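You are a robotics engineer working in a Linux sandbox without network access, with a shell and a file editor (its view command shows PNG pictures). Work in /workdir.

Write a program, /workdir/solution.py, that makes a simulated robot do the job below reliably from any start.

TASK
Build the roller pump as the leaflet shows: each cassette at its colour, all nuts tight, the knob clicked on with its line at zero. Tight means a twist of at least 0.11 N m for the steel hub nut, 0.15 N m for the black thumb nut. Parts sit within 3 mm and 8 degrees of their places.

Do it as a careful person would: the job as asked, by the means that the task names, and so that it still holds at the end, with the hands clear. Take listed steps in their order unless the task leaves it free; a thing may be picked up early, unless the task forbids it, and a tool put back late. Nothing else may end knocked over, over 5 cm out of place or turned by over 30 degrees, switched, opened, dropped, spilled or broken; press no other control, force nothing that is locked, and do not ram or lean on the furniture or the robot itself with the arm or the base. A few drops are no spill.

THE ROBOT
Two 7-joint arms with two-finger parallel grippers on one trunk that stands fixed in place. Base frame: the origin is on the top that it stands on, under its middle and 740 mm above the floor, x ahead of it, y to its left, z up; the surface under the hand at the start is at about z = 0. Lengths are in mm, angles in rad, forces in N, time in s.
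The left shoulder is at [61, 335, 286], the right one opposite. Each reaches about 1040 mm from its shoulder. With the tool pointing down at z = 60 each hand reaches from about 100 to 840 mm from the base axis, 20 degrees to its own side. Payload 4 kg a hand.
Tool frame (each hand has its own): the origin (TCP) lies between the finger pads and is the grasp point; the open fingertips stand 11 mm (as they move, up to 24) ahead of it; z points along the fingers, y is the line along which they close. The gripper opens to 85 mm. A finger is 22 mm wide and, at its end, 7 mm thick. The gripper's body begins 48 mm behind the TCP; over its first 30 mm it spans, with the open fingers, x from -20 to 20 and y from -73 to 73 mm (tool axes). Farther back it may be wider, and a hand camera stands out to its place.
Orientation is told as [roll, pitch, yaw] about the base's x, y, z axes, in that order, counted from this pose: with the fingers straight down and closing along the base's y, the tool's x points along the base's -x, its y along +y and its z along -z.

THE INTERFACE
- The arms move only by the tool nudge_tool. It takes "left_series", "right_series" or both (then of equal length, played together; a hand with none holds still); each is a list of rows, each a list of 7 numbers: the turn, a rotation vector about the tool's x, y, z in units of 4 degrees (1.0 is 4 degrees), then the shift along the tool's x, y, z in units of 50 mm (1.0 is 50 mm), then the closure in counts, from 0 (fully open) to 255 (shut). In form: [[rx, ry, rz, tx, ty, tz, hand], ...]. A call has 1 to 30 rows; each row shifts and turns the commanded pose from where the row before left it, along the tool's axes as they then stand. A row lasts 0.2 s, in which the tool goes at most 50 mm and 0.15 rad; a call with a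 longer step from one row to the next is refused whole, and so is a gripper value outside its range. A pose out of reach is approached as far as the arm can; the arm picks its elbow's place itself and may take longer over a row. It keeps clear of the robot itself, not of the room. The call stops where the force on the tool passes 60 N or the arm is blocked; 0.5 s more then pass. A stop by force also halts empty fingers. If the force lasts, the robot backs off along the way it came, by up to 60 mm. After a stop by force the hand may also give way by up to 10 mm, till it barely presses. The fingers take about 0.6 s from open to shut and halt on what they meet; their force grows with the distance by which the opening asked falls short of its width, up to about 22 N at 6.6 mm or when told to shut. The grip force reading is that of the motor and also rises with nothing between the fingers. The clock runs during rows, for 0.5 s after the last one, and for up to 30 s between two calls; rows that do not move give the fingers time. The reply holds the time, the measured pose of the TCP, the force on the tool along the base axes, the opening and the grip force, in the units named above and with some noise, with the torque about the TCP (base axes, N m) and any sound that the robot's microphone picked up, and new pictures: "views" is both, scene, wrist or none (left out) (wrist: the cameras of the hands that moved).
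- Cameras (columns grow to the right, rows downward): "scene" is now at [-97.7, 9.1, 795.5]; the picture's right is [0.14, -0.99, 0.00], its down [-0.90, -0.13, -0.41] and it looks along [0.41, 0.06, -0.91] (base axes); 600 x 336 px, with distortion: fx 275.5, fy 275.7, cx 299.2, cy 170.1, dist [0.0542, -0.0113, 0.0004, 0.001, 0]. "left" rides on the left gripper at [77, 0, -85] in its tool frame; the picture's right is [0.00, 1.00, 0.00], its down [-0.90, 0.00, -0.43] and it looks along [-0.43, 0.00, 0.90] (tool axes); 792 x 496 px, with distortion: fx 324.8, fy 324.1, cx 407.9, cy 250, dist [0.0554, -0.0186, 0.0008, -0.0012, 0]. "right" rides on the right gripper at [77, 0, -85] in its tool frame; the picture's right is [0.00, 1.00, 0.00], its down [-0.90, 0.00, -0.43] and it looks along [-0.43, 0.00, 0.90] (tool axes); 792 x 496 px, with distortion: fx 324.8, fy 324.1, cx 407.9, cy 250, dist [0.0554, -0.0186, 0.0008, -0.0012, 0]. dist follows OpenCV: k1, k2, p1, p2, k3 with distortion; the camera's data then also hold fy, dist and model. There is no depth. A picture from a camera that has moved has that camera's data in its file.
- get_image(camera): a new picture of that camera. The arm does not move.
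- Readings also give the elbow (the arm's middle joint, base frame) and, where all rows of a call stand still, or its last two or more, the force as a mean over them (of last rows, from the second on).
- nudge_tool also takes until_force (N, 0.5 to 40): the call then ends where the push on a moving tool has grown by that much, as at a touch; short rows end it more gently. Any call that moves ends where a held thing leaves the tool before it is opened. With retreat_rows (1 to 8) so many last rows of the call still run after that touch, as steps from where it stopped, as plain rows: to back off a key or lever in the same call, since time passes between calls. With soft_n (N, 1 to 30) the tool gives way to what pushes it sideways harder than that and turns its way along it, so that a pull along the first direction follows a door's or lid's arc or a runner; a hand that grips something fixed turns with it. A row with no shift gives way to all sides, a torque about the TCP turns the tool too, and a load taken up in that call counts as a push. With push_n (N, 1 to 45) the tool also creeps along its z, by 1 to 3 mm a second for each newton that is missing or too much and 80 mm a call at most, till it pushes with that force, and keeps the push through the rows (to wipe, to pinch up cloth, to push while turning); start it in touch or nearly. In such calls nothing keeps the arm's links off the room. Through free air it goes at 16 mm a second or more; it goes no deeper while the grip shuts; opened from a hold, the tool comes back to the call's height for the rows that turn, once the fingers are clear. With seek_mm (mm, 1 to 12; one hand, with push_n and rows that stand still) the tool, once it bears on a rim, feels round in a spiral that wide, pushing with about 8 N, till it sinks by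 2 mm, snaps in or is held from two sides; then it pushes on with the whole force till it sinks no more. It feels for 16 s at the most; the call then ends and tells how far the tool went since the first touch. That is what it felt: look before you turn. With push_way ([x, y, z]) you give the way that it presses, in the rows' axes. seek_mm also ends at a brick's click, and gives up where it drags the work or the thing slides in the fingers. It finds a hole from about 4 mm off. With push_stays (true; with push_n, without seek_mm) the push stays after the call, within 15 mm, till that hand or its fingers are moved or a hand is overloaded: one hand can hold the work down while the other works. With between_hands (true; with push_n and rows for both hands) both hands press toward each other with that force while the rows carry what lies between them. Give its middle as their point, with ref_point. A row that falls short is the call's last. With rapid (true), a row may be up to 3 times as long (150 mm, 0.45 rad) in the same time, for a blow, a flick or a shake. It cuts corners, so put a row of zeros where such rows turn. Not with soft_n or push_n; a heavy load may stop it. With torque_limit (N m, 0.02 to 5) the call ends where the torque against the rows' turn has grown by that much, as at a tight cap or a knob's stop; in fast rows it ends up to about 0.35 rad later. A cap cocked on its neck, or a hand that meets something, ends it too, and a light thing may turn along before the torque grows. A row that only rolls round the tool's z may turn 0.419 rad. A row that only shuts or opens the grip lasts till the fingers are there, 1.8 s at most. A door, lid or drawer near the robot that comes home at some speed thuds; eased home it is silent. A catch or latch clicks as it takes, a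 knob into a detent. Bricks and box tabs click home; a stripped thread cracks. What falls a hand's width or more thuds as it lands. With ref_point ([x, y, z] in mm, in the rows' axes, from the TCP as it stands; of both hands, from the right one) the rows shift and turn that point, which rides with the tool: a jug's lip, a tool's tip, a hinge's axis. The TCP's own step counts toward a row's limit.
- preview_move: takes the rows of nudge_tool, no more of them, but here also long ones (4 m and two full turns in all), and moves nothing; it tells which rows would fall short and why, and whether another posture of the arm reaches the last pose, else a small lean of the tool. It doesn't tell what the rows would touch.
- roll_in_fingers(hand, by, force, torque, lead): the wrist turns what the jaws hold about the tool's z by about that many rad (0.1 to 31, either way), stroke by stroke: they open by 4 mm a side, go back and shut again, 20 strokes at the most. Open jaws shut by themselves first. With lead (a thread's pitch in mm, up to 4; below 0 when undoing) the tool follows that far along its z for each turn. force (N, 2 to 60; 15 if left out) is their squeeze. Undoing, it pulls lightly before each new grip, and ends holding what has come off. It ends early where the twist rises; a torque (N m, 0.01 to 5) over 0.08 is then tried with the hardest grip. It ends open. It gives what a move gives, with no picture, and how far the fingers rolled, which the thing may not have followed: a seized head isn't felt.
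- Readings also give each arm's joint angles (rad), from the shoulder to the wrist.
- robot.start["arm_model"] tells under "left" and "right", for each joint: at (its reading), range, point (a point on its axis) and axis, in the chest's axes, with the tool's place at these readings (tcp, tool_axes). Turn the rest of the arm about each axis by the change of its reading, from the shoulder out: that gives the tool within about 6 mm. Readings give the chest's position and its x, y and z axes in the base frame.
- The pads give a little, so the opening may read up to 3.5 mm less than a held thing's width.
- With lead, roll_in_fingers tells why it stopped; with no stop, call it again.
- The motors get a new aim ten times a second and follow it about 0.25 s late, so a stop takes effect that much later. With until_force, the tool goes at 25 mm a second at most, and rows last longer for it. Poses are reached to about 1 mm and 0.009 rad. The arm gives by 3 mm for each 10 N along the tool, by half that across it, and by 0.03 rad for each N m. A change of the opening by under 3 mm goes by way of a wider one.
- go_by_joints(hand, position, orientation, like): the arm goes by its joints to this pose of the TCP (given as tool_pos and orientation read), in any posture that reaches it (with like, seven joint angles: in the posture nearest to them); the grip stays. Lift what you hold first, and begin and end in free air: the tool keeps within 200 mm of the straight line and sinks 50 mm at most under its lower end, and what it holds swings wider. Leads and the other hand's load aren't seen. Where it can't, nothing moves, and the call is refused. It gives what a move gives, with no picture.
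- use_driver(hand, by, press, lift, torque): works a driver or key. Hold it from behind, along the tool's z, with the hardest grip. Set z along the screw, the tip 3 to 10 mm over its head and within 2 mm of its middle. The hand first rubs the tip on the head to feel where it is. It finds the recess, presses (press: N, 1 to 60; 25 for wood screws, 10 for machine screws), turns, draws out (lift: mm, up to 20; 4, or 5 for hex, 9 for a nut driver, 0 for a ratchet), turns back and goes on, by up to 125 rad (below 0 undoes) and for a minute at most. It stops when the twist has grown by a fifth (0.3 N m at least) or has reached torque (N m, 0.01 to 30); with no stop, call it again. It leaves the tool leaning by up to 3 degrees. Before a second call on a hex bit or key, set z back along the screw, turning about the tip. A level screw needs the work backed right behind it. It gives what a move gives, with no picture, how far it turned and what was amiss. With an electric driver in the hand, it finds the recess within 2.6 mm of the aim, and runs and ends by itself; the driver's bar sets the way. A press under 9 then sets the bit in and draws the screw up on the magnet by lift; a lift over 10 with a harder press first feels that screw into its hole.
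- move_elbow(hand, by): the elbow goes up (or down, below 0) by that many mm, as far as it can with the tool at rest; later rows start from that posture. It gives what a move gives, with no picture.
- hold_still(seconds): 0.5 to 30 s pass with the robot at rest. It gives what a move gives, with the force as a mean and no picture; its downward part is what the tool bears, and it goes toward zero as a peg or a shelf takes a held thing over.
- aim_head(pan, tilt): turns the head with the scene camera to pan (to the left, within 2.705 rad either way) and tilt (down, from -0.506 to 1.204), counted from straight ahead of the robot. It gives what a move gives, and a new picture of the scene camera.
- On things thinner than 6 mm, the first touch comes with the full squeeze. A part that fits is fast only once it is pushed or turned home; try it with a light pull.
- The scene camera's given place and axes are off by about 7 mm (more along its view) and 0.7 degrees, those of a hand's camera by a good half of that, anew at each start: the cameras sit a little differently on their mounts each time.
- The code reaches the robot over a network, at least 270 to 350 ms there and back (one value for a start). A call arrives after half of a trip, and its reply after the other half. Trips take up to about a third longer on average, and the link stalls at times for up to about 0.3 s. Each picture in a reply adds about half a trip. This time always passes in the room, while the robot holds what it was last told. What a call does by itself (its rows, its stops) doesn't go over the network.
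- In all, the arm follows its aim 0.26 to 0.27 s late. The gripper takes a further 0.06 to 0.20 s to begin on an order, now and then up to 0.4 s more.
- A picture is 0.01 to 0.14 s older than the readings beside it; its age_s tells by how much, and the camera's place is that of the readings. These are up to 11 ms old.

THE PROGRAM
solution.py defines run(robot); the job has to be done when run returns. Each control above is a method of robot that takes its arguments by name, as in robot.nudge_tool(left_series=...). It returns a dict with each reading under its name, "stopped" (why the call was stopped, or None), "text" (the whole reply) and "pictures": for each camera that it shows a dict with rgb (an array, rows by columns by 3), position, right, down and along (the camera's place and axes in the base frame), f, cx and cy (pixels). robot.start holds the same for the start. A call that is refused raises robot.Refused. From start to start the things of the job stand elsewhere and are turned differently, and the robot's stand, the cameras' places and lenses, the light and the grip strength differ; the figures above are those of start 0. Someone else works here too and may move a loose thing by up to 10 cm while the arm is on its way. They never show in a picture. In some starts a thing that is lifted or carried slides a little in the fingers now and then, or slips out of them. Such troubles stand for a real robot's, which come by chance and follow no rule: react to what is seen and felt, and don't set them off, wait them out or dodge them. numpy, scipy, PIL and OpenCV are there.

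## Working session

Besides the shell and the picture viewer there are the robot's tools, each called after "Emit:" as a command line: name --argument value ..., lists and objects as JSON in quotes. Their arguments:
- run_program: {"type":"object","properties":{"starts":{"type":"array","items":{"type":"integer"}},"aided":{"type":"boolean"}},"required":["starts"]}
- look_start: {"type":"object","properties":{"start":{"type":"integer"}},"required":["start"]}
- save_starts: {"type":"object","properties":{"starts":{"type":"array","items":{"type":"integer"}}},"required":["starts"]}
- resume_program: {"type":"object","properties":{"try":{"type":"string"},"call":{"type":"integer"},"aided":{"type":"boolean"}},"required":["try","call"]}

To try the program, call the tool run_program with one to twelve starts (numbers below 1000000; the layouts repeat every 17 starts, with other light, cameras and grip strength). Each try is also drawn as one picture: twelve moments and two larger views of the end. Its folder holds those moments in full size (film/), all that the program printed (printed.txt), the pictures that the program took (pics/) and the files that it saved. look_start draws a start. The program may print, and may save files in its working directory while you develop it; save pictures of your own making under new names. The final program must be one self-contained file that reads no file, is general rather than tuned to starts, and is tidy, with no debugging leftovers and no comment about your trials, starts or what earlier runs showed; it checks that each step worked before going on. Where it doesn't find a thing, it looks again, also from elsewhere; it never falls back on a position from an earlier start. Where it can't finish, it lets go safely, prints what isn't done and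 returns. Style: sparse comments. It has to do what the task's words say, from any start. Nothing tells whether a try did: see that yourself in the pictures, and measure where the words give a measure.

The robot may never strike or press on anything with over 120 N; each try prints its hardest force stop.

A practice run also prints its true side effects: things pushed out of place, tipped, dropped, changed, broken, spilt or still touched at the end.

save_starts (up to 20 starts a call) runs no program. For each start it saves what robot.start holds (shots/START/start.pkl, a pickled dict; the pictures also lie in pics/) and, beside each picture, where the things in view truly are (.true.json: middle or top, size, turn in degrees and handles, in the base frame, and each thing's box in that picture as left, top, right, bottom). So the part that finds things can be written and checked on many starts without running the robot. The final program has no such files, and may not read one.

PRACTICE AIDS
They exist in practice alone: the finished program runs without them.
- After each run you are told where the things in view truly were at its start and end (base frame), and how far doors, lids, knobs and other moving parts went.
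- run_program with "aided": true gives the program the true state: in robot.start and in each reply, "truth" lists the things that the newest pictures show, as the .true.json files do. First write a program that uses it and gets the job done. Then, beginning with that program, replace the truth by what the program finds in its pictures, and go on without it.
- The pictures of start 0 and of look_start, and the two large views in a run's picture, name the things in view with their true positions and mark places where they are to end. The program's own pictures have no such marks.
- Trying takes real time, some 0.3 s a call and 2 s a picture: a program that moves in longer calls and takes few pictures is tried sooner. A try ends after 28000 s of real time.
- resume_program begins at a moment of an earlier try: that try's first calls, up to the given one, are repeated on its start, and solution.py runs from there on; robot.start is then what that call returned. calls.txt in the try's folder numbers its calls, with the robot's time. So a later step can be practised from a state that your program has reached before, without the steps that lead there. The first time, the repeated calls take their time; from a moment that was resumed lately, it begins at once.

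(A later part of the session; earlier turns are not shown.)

Emit:
run_program --starts '[1,2,4,6,7,8,9,10,12,13,14,16]' --aided true

```text
start 1: the program ran to its end; ended at 661 s after 275 calls; force stops 0; side effects: pressed on wallx+ with the arm or base; picture: runs/013_start1/film.png
truly, at the start (base frame, mm): pump rotor middle [153.0, 150.0, 16.0], turned -70.0 degrees; pump roller middle [339.0, 161.0, 9.0], turned 99.0 degrees; pump roller middle [367.0, 197.0, 9.0], turned -90.0 degrees; rotor plate middle [259.0, 88.0, 7.0], turned 123.0 degrees; blue hose cassette middle [199.0, -208.0, 18.0], turned 160.0 degrees; orange hose cassette middle [-10.0, -206.0, 18.0], turned -35.0 degrees; pump guard middle [301.0, -234.0, 16.0], turned -83.0 degrees; steel hub nut middle [345.0, 73.0, 7.0], turned -25.0 degrees; black thumb nut middle [226.0, -330.0, 7.0], turned 168.0 degrees; black thumb nut middle [384.0, -436.0, 7.0], turned -100.0 degrees; speed knob middle [393.0, 336.0, 9.0], turned -11.0 degrees; leaflet middle [535.0, -101.0, 133.0], turned -103.0 degrees; pump drive middle [273.0, -50.0, 54.0], turned -90.0 degrees; guard rest middle [301.0, -234.0, 7.0], turned -83.0 degrees
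truly, at the end (base frame, mm): pump rotor middle [153.0, 150.0, 16.0], turned -70.0 degrees; pump roller middle [339.0, 161.0, 9.0], turned 99.0 degrees; pump roller middle [367.0, 197.0, 9.0], turned -90.0 degrees; rotor plate middle [540.0, 311.0, 7.0], turned -157.0 degrees; blue hose cassette middle [199.0, -208.0, 18.0], turned 160.0 degrees; orange hose cassette middle [-10.0, -206.0, 18.0], turned -35.0 degrees; pump guard middle [301.0, -234.0, 16.0], turned -83.0 degrees; steel hub nut middle [476.0, 227.0, 7.0], turned -144.0 degrees; black thumb nut middle [226.0, -330.0, 7.0], turned 168.0 degrees; black thumb nut middle [384.0, -436.0, 7.0], turned -100.0 degrees; speed knob middle [426.0, 299.0, 9.0], turned -57.0 degrees; leaflet middle [535.0, -101.0, 133.0], turned -103.0 degrees
['roller 270s', 'hub nut 83s', 'knob 13s', 'plate 74s']

start 2: the program ran to its end; ended at 602 s after 258 calls; force stops 0; side effects: none; picture: runs/013_start2/film.png
truly, at the start (base frame, mm): pump rotor middle [409.0, 125.0, 16.0], turned 89.0 degrees; pump roller middle [356.0, 9.0, 9.0], turned 78.0 degrees; pump roller middle [340.0, 82.0, 9.0], turned -146.0 degrees; pump roller middle [216.0, 79.0, 9.0], turned -40.0 degrees; pump roller middle [384.0, 47.0, 9.0], turned -45.0 degrees; rotor plate middle [254.0, -351.0, 7.0], turned -171.0 degrees; blue hose cassette middle [159.0, -313.0, 18.0], turned 1.0 degrees; pump guard middle [382.0, -367.0, 16.0], turned -94.0 degrees; steel hub nut middle [376.0, -59.0, 7.0], turned 43.0 degrees; black thumb nut middle [285.0, -464.0, 7.0], turned -19.0 degrees; black thumb nut middle [353.0, -515.0, 7.0], turned -114.0 degrees; speed knob middle [483.0, 127.0, 9.0], turned -88.0 degrees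; leaflet middle [573.0, -330.0, 133.0], turned -76.0 degrees; pump drive middle [323.0, -200.0, 54.0], turned -90.0 degrees; guard rest middle [382.0, -367.0, 7.0], turned -94.0 degrees
truly, at the end (base frame, mm): pump rotor middle [451.0, 170.0, 16.0], turned -75.0 degrees; pump roller middle [356.0, 9.0, 9.0], turned 78.0 degrees; pump roller middle [340.0, 82.0, 9.0], turned -146.0 degrees; pump roller middle [200.0, 51.0, 9.0], turned -73.0 degrees; pump roller middle [384.0, 47.0, 9.0], turned -45.0 degrees; rotor plate middle [254.0, -351.0, 7.0], turned -171.0 degrees; blue hose cassette middle [159.0, -313.0, 18.0], turned 1.0 degrees; orange hose cassette middle [161.0, -459.0, 18.0], turned 62.0 degrees; pump guard middle [418.0, -350.0, 11.0], turned -94.0 degrees; steel hub nut middle [251.0, -16.0, 7.0], turned -67.0 degrees; black thumb nut middle [285.0, -464.0, 7.0], turned -19.0 degrees; black thumb nut middle [278.0, -582.0, 7.0], turned 136.0 degrees; speed knob middle [539.0, 194.0, 9.0], turned 179.0 degrees; leaflet middle [573.0, -330.0, 133.0], turned -76.0 degrees; guard rest middle [382.0, -367.0, 7.0], turned -94.0 degrees; pump drive middle [323.0, -200.0, 54.0], turned -90.0 degrees
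['roller 13s', 'hub nut 85s', 'knob 17s', 'thumb nut 102s', 'rotor 26s', 'guard STUCK too many tries']

start 4: the program ran to its end; ended at 348 s after 161 calls; force stops 0; side effects: none; picture: runs/013_start4/film.png
truly, at the start (base frame, mm): pump rotor middle [392.0, 178.0, 16.0], turned 116.0 degrees; pump roller middle [307.0, 83.0, 9.0], turned 121.0 degrees; pump roller middle [129.0, 172.0, 9.0], turned -19.0 degrees; pump roller middle [318.0, 4.0, 9.0], turned 40.0 degrees; rotor plate middle [128.0, -104.0, 7.0], turned 115.0 degrees; blue hose cassette middle [105.0, -220.0, 18.0], turned -70.0 degrees; orange hose cassette middle [188.0, -351.0, 18.0], turned 78.0 degrees; pump guard middle [341.0, -343.0, 16.0], turned -99.0 degrees; steel hub nut middle [232.0, 4.0, 7.0], turned -96.0 degrees; black thumb nut middle [219.0, -426.0, 7.0], turned -65.0 degrees; black thumb nut middle [488.0, -382.0, 7.0], turned -120.0 degrees; speed knob middle [328.0, 264.0, 9.0], turned 11.0 degrees; leaflet middle [536.0, -110.0, 133.0], turned -101.0 degrees; pump drive middle [273.0, -150.0, 54.0], turned -90.0 degrees; guard rest middle [341.0, -343.0, 7.0], turned -99.0 degrees
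truly, at the end (base frame, mm): pump rotor middle [392.0, 178.0, 16.0], turned 116.0 degrees; pump roller middle [307.0, 83.0, 9.0], turned 121.0 degrees; pump roller middle [129.0, 172.0, 9.0], turned -19.0 degrees; pump roller middle [235.0, 76.0, 9.0], turned -117.0 degrees; pump roller middle [318.0, 4.0, 9.0], turned 40.0 degrees; rotor plate middle [128.0, -104.0, 7.0], turned 115.0 degrees; blue hose cassette middle [105.0, -220.0, 18.0], turned -70.0 degrees; orange hose cassette middle [188.0, -351.0, 18.0], turned 78.0 degrees; pump guard middle [341.0, -343.0, 16.0], turned -99.0 degrees; steel hub nut middle [194.0, 35.0, 7.0], turned -157.0 degrees; black thumb nut middle [219.0, -426.0, 7.0], turned -65.0 degrees; black thumb nut middle [488.0, -382.0, 7.0], turned -120.0 degrees; speed knob middle [328.0, 264.0, 9.0], turned 11.0 degrees; leaflet middle [536.0, -110.0, 133.0], turned -101.0 degrees; guard rest middle [341.0, -343.0, 7.0], turned -99.0 degrees
['hub nut STUCK too many tries']

start 6: the program ran to its end; ended at 318 s after 118 calls; force stops 0; side effects: none; picture: runs/013_start6/film.png
truly, at the start (base frame, mm): pump rotor middle [300.0, 285.0, 16.0], turned -77.0 degrees; pump roller middle [103.0, -128.0, 9.0], turned 139.0 degrees; pump roller middle [121.0, 128.0, 9.0], turned 72.0 degrees; pump roller middle [319.0, 60.0, 9.0], turned -11.0 degrees; pump roller middle [264.0, 73.0, 9.0], turned -42.0 degrees; rotor plate middle [191.0, 0.0, 7.0], turned -137.0 degrees; blue hose cassette middle [174.0, -332.0, 18.0], turned -120.0 degrees; orange hose cassette middle [-7.0, -449.0, 18.0], turned 27.0 degrees; pump guard middle [315.0, -323.0, 16.0], turned -71.0 degrees; steel hub nut middle [402.0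, 117.0, 7.0], turned 15.0 degrees; black thumb nut middle [239.0, -511.0, 7.0], turned 41.0 degrees; black thumb nut middle [293.0, -453.0, 7.0], turned 0.0 degrees; speed knob middle [430.0, 212.0, 9.0], turned 178.0 degrees; leaflet middle [505.0, -212.0, 133.0], turned -92.0 degrees; pump drive middle [273.0, -150.0, 54.0], turned -90.0 degrees; guard rest middle [315.0, -323.0, 7.0], turned -71.0 degrees
truly, at the end (base frame, mm): pump rotor middle [395.0, 265.0, 16.0], turned -166.0 degrees; pump roller middle [103.0, -128.0, 9.0], turned 139.0 degrees; pump roller middle [121.0, 128.0, 9.0], turned 72.0 degrees; pump roller middle [319.0, 60.0, 9.0], turned -11.0 degrees; pump roller middle [264.0, 73.0, 9.0], turned -42.0 degrees; rotor plate middle [191.0, 0.0, 7.0], turned -137.0 degrees; blue hose cassette middle [174.0, -332.0, 18.0], turned -120.0 degrees; orange hose cassette middle [-7.0, -449.0, 18.0], turned 27.0 degrees; pump guard middle [285.0, -369.0, 10.0], turned -62.0 degrees; steel hub nut middle [402.0, 117.0, 7.0], turned 15.0 degrees; black thumb nut middle [239.0, -511.0, 7.0], turned 41.0 degrees; black thumb nut middle [326.0, -501.0, 7.0], turned 0.0 degrees; speed knob middle [430.0, 212.0, 9.0], turned 178.0 degrees; leaflet middle [505.0, -212.0, 133.0], turned -92.0 degrees
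['rotor 25s', 'guard STUCK too many tries']

start 7: the program ran to its end; ended at 525 s after 229 calls; force stops 0; side effects: none; picture: runs/013_start7/film.png
truly, at the start (base frame, mm): pump rotor middle [132.0, 158.0, 16.0], turned -25.0 degrees; pump roller middle [106.0, 249.0, 9.0], turned -46.0 degrees; pump roller middle [273.0, 230.0, 9.0], turned 14.0 degrees; pump roller middle [274.0, 155.0, 9.0], turned 99.0 degrees; rotor plate middle [386.0, 319.0, 7.0], turned 21.0 degrees; blue hose cassette middle [267.0, -207.0, 18.0], turned 22.0 degrees; orange hose cassette middle [92.0, -210.0, 18.0], turned -24.0 degrees; pump guard middle [405.0, -212.0, 16.0], turned -93.0 degrees; steel hub nut middle [265.0, 115.0, 7.0], turned 119.0 degrees; black thumb nut middle [296.0, -304.0, 7.0], turned 94.0 degrees; black thumb nut middle [486.0, -271.0, 7.0], turned 121.0 degrees; speed knob middle [317.0, 353.0, 9.0], turned 94.0 degrees; pump drive middle [323.0, 0.0, 54.0], turned -90.0 degrees; leaflet middle [547.0, 103.0, 133.0], turned -91.0 degrees; guard rest middle [405.0, -212.0, 7.0], turned -93.0 degrees
truly, at the end (base frame, mm): pump rotor middle [128.0, 157.0, 16.0], turned -19.0 degrees; pump roller middle [106.0, 249.0, 9.0], turned -46.0 degrees; pump roller middle [274.0, 155.0, 9.0], turned 99.0 degrees; rotor plate middle [386.0, 319.0, 7.0], turned 21.0 degrees; blue hose cassette middle [416.0, 492.0, 18.0], turned 75.0 degrees; orange hose cassette middle [92.0, -210.0, 18.0], turned -24.0 degrees; pump guard middle [440.0, -238.0, 11.0], turned -93.0 degrees; steel hub nut middle [265.0, 115.0, 7.0], turned 119.0 degrees; black thumb nut middle [296.0, -304.0, 7.0], turned 94.0 degrees; black thumb nut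 middle [524.0, -274.0, 7.0], turned -177.0 degrees; speed knob middle [317.0, 353.0, 9.0], turned 94.0 degrees; leaflet middle [547.0, 103.0, 133.0], turned -91.0 degrees; guard rest middle [405.0, -212.0, 7.0], turned -93.0 degrees
['rotor 30s', 'blue cassette 21s', 'guard STUCK rounds']

start 8: the program ran to its end; ended at 665 s after 253 calls; force stops 0; side effects: pressed on wallx+ with the arm or base; picture: runs/013_start8/film.png
truly, at the start (base frame, mm): pump rotor middle [130.0, -54.0, 16.0], turned 62.0 degrees; pump roller middle [124.0, 262.0, 9.0], turned 15.0 degrees; pump roller middle [286.0, 183.0, 9.0], turned -120.0 degrees; rotor plate middle [382.0, 277.0, 7.0], turned 119.0 degrees; blue hose cassette middle [205.0, -203.0, 18.0], turned 83.0 degrees; orange hose cassette middle [85.0, -213.0, 18.0], turned 72.0 degrees; pump guard middle [312.0, -240.0, 16.0], turned -85.0 degrees; steel hub nut middle [221.0, 135.0, 7.0], turned 154.0 degrees; black thumb nut middle [247.0, -319.0, 7.0], turned -20.0 degrees; black thumb nut middle [340.0, -380.0, 7.0], turned 175.0 degrees; speed knob middle [306.0, 237.0, 9.0], turned 178.0 degrees; leaflet middle [520.0, -77.0, 133.0], turned -73.0 degrees; pump drive middle [273.0, -50.0, 54.0], turned -90.0 degrees; guard rest middle [312.0, -240.0, 7.0], turned -85.0 degrees
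truly, at the end (base frame, mm): pump rotor middle [260.0, -524.0, 16.0], turned -123.0 degrees; pump roller middle [92.0, 136.0, 9.0], turned 163.0 degrees; pump roller middle [124.0, 262.0, 9.0], turned 15.0 degrees; pump roller middle [264.0, 79.0, 9.0], turned -117.0 degrees; pump roller middle [286.0, 183.0, 9.0], turned -120.0 degrees; rotor plate middle [382.0, 277.0, 7.0], turned 119.0 degrees; blue hose cassette middle [528.0, 331.0, 18.0], turned 39.0 degrees; orange hose cassette middle [85.0, -213.0, 18.0], turned 72.0 degrees; pump guard middle [401.0, -424.0, 3.0], turned -85.0 degrees; steel hub nut middle [221.0, 135.0, 7.0], turned 154.0 degrees; black thumb nut middle [247.0, -319.0, 7.0], turned -20.0 degrees; black thumb nut middle [400.0, -288.0, 7.0], turned 53.0 degrees; speed knob middle [306.0, 237.0, 9.0], turned 178.0 degrees; leaflet middle [520.0, -77.0, 133.0], turned -73.0 degrees
['thumb nut 88s', 'rotor 28s', 'blue cassette 315s']

start 9: the program ran to its end; ended at 669 s after 239 calls; force stops 0; side effects: none; picture: runs/013_start9/film.png
truly, at the start (base frame, mm): pump rotor middle [298.0, -20.0, 16.0], turned -31.0 degrees; pump roller middle [233.0, -32.0, 9.0], turned -10.0 degrees; pump roller middle [183.0, 117.0, 9.0], turned -163.0 degrees; pump roller middle [281.0, 96.0, 9.0], turned 139.0 degrees; pump roller middle [278.0, 175.0, 9.0], turned 62.0 degrees; rotor plate middle [133.0, 3.0, 7.0], turned 83.0 degrees; blue hose cassette middle [275.0, -377.0, 18.0], turned 136.0 degrees; pump guard middle [374.0, -403.0, 16.0], turned -93.0 degrees; steel hub nut middle [380.0, 46.0, 7.0], turned -106.0 degrees; black thumb nut middle [321.0, -529.0, 7.0], turned -145.0 degrees; black thumb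 nut middle [474.0, -485.0, 7.0], turned 153.0 degrees; speed knob middle [433.0, 168.0, 9.0], turned -108.0 degrees; leaflet middle [564.0, -190.0, 133.0], turned -77.0 degrees; pump drive middle [323.0, -200.0, 54.0], turned -90.0 degrees; guard rest middle [374.0, -403.0, 7.0], turned -93.0 degrees
truly, at the end (base frame, mm): pump rotor middle [397.0, -41.0, 16.0], turned -69.0 degrees; pump roller middle [228.0, -25.0, 9.0], turned 1.0 degrees; pump roller middle [183.0, 117.0, 9.0], turned -163.0 degrees; pump roller middle [281.0, 96.0, 9.0], turned 139.0 degrees; pump roller middle [278.0, 175.0, 9.0], turned 62.0 degrees; rotor plate middle [133.0, 3.0, 7.0], turned 83.0 degrees; blue hose cassette middle [275.0, -377.0, 18.0], turned 136.0 degrees; orange hose cassette middle [132.0, -470.0, 18.0], turned 139.0 degrees; pump guard middle [392.0, -418.0, 16.0], turned -93.0 degrees; steel hub nut middle [380.0, 46.0, 7.0], turned -106.0 degrees; black thumb nut middle [314.0, -554.0, 7.0], turned -44.0 degrees; black thumb nut middle [474.0, -485.0, 7.0], turned 153.0 degrees; speed knob middle [433.0, 168.0, 9.0], turned -108.0 degrees; leaflet middle [564.0, -190.0, 133.0], turned -77.0 degrees; guard rest middle [374.0, -403.0, 7.0], turned -93.0 degrees
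['thumb nut 137s', 'rotor 25s', 'guard 22s', 'roller STUCK not found']

start 10: the program ran to its end; ended at 584 s after 235 calls; force stops 0; side effects: none; picture: runs/013_start10/film.png
truly, at the start (base frame, mm): pump rotor middle [376.0, 248.0, 16.0], turned 108.0 degrees; pump roller middle [252.0, -31.0, 9.0], turned 38.0 degrees; pump roller middle [272.0, -78.0, 9.0], turned 99.0 degrees; pump roller middle [301.0, 24.0, 9.0], turned 179.0 degrees; rotor plate middle [150.0, 14.0, 7.0], turned -164.0 degrees; blue hose cassette middle [127.0, -217.0, 18.0], turned 63.0 degrees; orange hose cassette middle [179.0, -370.0, 18.0], turned -42.0 degrees; pump guard middle [293.0, -393.0, 16.0], turned -72.0 degrees; steel hub nut middle [366.0, -41.0, 7.0], turned 76.0 degrees; black thumb nut middle [224.0, -561.0, 7.0], turned -77.0 degrees; black thumb nut middle [410.0, -581.0, 7.0], turned 5.0 degrees; speed knob middle [568.0, 133.0, 9.0], turned 69.0 degrees; leaflet middle [593.0, -167.0, 133.0], turned -98.0 degrees; pump drive middle [323.0, -200.0, 54.0], turned -90.0 degrees; guard rest middle [293.0, -393.0, 7.0], turned -72.0 degrees
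truly, at the end (base frame, mm): pump rotor middle [392.0, 305.0, 16.0], turned -138.0 degrees; pump roller middle [252.0, -31.0, 9.0], turned 38.0 degrees; pump roller middle [89.0, 25.0, 9.0], turned -133.0 degrees; pump roller middle [272.0, -78.0, 9.0], turned 99.0 degrees; pump roller middle [301.0, 24.0, 9.0], turned 179.0 degrees; rotor plate middle [207.0, 78.0, 7.0], turned 20.0 degrees; blue hose cassette middle [127.0, -217.0, 18.0], turned 63.0 degrees; orange hose cassette middle [179.0, -370.0, 18.0], turned -42.0 degrees; pump guard middle [525.0, -501.0, 3.0], turned -72.0 degrees; steel hub nut middle [317.0, -22.0, 7.0], turned 6.0 degrees; black thumb nut middle [219.0, -562.0, 7.0], turned 160.0 degrees; black thumb nut middle [410.0, -581.0, 7.0], turned 5.0 degrees; speed knob middle [639.0, 72.0, 9.0], turned 70.0 degrees; leaflet middle [593.0, -167.0, 133.0], turned -98.0 degrees; pump drive middle [323.0, -200.0, 54.0], turned -90.0 degrees
['hub nut 48s', 'knob 20s', 'plate 71s', 'thumb nut 144s', 'rotor 21s']

start 12: the program ran to its end; ended at 456 s after 199 calls; force stops 1, the hardest at 60 N; side effects: none; picture: runs/013_start12/film.png
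truly, at the start (base frame, mm): pump rotor middle [526.0, 220.0, 16.0], turned -154.0 degrees; pump roller middle [336.0, 87.0, 9.0], turned -130.0 degrees; pump roller middle [320.0, 256.0, 9.0], turned -1.0 degrees; pump roller middle [299.0, 84.0, 9.0], turned -117.0 degrees; pump roller middle [306.0, 135.0, 9.0], turned -123.0 degrees; rotor plate middle [85.0, 173.0, 7.0], turned 60.0 degrees; blue hose cassette middle [171.0, -311.0, 18.0], turned -84.0 degrees; pump guard middle [336.0, -284.0, 16.0], turned -70.0 degrees; steel hub nut middle [422.0, 100.0, 7.0], turned 1.0 degrees; black thumb nut middle [385.0, -414.0, 7.0], turned -98.0 degrees; black thumb nut middle [368.0, -473.0, 7.0], turned -156.0 degrees; speed knob middle [289.0, 303.0, 9.0], turned -174.0 degrees; leaflet middle [602.0, -78.0, 133.0], turned -100.0 degrees; pump drive middle [323.0, -100.0, 54.0], turned -90.0 degrees; guard rest middle [336.0, -284.0, 7.0], turned -70.0 degrees
truly, at the end (base frame, mm): pump rotor middle [525.0, 224.0, 16.0], turned -164.0 degrees; pump roller middle [336.0, 87.0, 9.0], turned -130.0 degrees; pump roller middle [351.0, 224.0, 9.0], turned -17.0 degrees; pump roller middle [299.0, 84.0, 9.0], turned -117.0 degrees; pump roller middle [306.0, 135.0, 9.0], turned -123.0 degrees; rotor plate middle [85.0, 173.0, 7.0], turned 60.0 degrees; blue hose cassette middle [171.0, -311.0, 18.0], turned -84.0 degrees; orange hose cassette middle [189.0, -477.0, 18.0], turned -22.0 degrees; pump guard middle [320.0, -298.0, 16.0], turned -75.0 degrees; steel hub nut middle [425.0, 76.0, 7.0], turned -24.0 degrees; black thumb nut middle [385.0, -414.0, 7.0], turned -98.0 degrees; black thumb nut middle [368.0, -473.0, 7.0], turned -156.0 degrees; speed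 knob middle [426.0, 201.0, 9.0], turned 1.0 degrees; leaflet middle [602.0, -78.0, 133.0], turned -100.0 degrees; guard rest middle [336.0, -284.0, 7.0], turned -70.0 degrees
['rotor 12s', 'guard 21s', 'roller 13s', 'hub nut 13s', 'knob STUCK too many tries']

start 13: the program ran to its end; ended at 288 s after 130 calls; force stops 0; side effects: none; picture: runs/013_start13/film.png
truly, at the start (base frame, mm): pump rotor middle [274.0, 153.0, 16.0], turned 178.0 degrees; pump roller middle [150.0, 239.0, 9.0], turned -166.0 degrees; pump roller middle [244.0, 238.0, 9.0], turned -41.0 degrees; pump roller middle [198.0, 169.0, 9.0], turned -127.0 degrees; pump roller middle [129.0, 313.0, 9.0], turned 30.0 degrees; rotor plate middle [68.0, 115.0, 7.0], turned 58.0 degrees; blue hose cassette middle [53.0, -178.0, 18.0], turned 12.0 degrees; orange hose cassette middle [167.0, -215.0, 18.0], turned -98.0 degrees; pump guard middle [301.0, -240.0, 16.0], turned -88.0 degrees; steel hub nut middle [339.0, 250.0, 7.0], turned -112.0 degrees; black thumb nut middle [146.0, -332.0, 7.0], turned -111.0 degrees; black thumb nut middle [235.0, -318.0, 7.0], turned 172.0 degrees; speed knob middle [277.0, 290.0, 9.0], turned -151.0 degrees; leaflet middle [454.0, -39.0, 133.0], turned -92.0 degrees; pump drive middle [223.0, 0.0, 54.0], turned -90.0 degrees; guard rest middle [301.0, -240.0, 7.0], turned -88.0 degrees
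truly, at the end (base frame, mm): pump rotor middle [274.0, 153.0, 16.0], turned 178.0 degrees; pump roller middle [150.0, 239.0, 9.0], turned -166.0 degrees; pump roller middle [244.0, 238.0, 9.0], turned -41.0 degrees; pump roller middle [387.0, -298.0, 7.0], turned 54.0 degrees; pump roller middle [129.0, 313.0, 9.0], turned 30.0 degrees; rotor plate middle [68.0, 115.0, 7.0], turned 58.0 degrees; blue hose cassette middle [53.0, -178.0, 18.0], turned 12.0 degrees; orange hose cassette middle [167.0, -215.0, 18.0], turned -98.0 degrees; pump guard middle [301.0, -240.0, 16.0], turned -88.0 degrees; steel hub nut middle [339.0, 250.0, 7.0], turned -112.0 degrees; black thumb nut middle [146.0, -332.0, 7.0], turned -111.0 degrees; black thumb nut middle [235.0, -318.0, 7.0], turned 172.0 degrees; speed knob middle [277.0, 290.0, 9.0], turned -151.0 degrees; leaflet middle [454.0, -39.0, 133.0], turned -92.0 degrees
['roller STUCK too many tries']

start 14: the program ran to its end; ended at 607 s after 238 calls; force stops 0; side effects: none; picture: runs/013_start14/film.png
truly, at the start (base frame, mm): pump rotor middle [126.0, 189.0, 16.0], turned 23.0 degrees; pump roller middle [366.0, 150.0, 9.0], turned -30.0 degrees; rotor plate middle [370.0, 69.0, 7.0], turned -31.0 degrees; blue hose cassette middle [271.0, -251.0, 18.0], turned 86.0 degrees; orange hose cassette middle [170.0, -387.0, 18.0], turned 99.0 degrees; pump guard middle [375.0, -281.0, 16.0], turned -80.0 degrees; steel hub nut middle [478.0, 202.0, 7.0], turned 129.0 degrees; black thumb nut middle [398.0, -394.0, 7.0], turned -145.0 degrees; black thumb nut middle [470.0, -394.0, 7.0], turned 6.0 degrees; speed knob middle [360.0, 231.0, 9.0], turned 119.0 degrees; leaflet middle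 [550.0, -141.0, 133.0], turned -89.0 degrees; pump drive middle [323.0, -100.0, 54.0], turned -90.0 degrees; guard rest middle [375.0, -281.0, 7.0], turned -80.0 degrees
truly, at the end (base frame, mm): pump rotor middle [455.0, 197.0, 16.0], turned -151.0 degrees; pump roller middle [200.0, 26.0, 9.0], turned 162.0 degrees; pump roller middle [209.0, 230.0, 9.0], turned -70.0 degrees; pump roller middle [193.0, 107.0, 9.0], turned -115.0 degrees; pump roller middle [366.0, 150.0, 9.0], turned -30.0 degrees; rotor plate middle [308.0, 33.0, 7.0], turned -63.0 degrees; blue hose cassette middle [271.0, -251.0, 18.0], turned 86.0 degrees; orange hose cassette middle [170.0, -387.0, 18.0], turned 99.0 degrees; pump guard middle [360.0, -268.0, 16.0], turned -82.0 degrees; steel hub nut middle [540.0, 266.0, 7.0], turned 167.0 degrees; black thumb nut middle [429.0, -290.0, 7.0], turned 100.0 degrees; black thumb nut middle [470.0, -394.0, 7.0], turned 6.0 degrees; speed knob middle [350.0, 225.0, 9.0], turned 60.0 degrees; leaflet middle [550.0, -141.0, 133.0], turned -89.0 degrees; guard rest middle [374.0, -281.0, 7.0], turned -80.0 degrees
['guard 21s', 'roller 16s', 'hub nut 91s', 'knob 13s', 'plate 15s', 'thumb nut 17s', 'rotor 88s']

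start 16: the program ran to its end; ended at 881 s after 380 calls; force stops 0; side effects: none; picture: runs/013_start16/film.png
truly, at the start (base frame, mm): pump rotor middle [324.0, 78.0, 16.0], turned -101.0 degrees; pump roller middle [297.0, -71.0, 9.0], turned 17.0 degrees; rotor plate middle [137.0, -115.0, 7.0], turned -119.0 degrees; blue hose cassette middle [240.0, -354.0, 18.0], turned 116.0 degrees; pump guard middle [376.0, -380.0, 16.0], turned -77.0 degrees; steel hub nut middle [361.0, -67.0, 7.0], turned -123.0 degrees; black thumb nut middle [294.0, -535.0, 7.0], turned 81.0 degrees; black thumb nut middle [377.0, -550.0, 7.0], turned 137.0 degrees; speed knob middle [443.0, 151.0, 9.0], turned 33.0 degrees; leaflet middle [556.0, -222.0, 133.0], turned -92.0 degrees; pump drive middle [323.0, -200.0, 54.0], turned -90.0 degrees; guard rest middle [376.0, -380.0, 7.0], turned -77.0 degrees
truly, at the end (base frame, mm): pump rotor middle [412.0, 85.0, 16.0], turned -101.0 degrees; pump roller middle [285.0, -35.0, 9.0], turned -96.0 degrees; pump roller middle [250.0, 141.0, 9.0], turned 104.0 degrees; pump roller middle [297.0, -71.0, 9.0], turned 17.0 degrees; pump roller middle [350.0, 175.0, 9.0], turned -109.0 degrees; rotor plate middle [505.0, 134.0, 7.0], turned -100.0 degrees; blue hose cassette middle [240.0, -354.0, 18.0], turned 116.0 degrees; orange hose cassette middle [115.0, -512.0, 18.0], turned -97.0 degrees; pump guard middle [525.0, -575.0, 3.0], turned -78.0 degrees; steel hub nut middle [400.0, -45.0, 7.0], turned 9.0 degrees; black thumb nut middle [294.0, -535.0, 7.0], turned 81.0 degrees; black thumb nut middle [377.0, -550.0, 7.0], turned 137.0 degrees; speed knob middle [210.0, 58.0, 9.0], turned 89.0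 degrees; leaflet middle [556.0, -222.0, 133.0], turned -92.0 degrees; guard rest middle [375.0, -380.0, 7.0], turned -78.0 degrees; pump drive middle [323.0, -200.0, 54.0], turned -90.0 degrees
['rotor 23s', 'guard 55s', 'roller 13s', 'hub nut 78s', 'knob 69s', 'plate 345s']
```

```bash
cd /workdir/dev; ls; wc -l p*.py dev_*.py x*.py
```

```text
build.sh
c1.py
cal006.pkl
cal1.py
cal2.py
calcache.pkl
cases.pkl
d1.py
d2.py
d3.py
d4.py
d5.py
data.py
dbg.txt
dev_tail.py
dev_truth.py
ex1.py
ex2.py
ex3.py
ex4.py
ex5.py
fk.py
layouts.pkl
lib0.py
lib1.py
m1.py
m2.py
m3.py
m4.py
m5.py
m6.py
m7.py
meas1.py
meas2.py
mock.py
mont.py
old
old_p6_job.txt
p0_head.py
p1_vision.py
p2_parts.py
p3_arm.py
p4_search.py
p5_plan.py
p6_job.py
s1.py
s2.py
s3.py
s4.py
s5.py
s6.py
t_fk.py
t_geo.py
t_geo2.py
t_geo3.py
t_hand.py
t_id.py
t_lie.py
t_plan.py
t_r.py
t_sus.py
v1.py
v2.py
vis0.py
x1.py
x2.py
x3.py
x4.py
x5.py
x6.py
    92 p0_head.py
   263 p1_vision.py
   306 p2_parts.py
   157 p3_arm.py
   245 p4_search.py
   268 p5_plan.py
   498 p6_job.py
    97 dev_tail.py
    25 dev_truth.py
    19 x1.py
     9 x2.py
    12 x3.py
    62 x4.py
    39 x5.py
    77 x6.py
  2169 total
```

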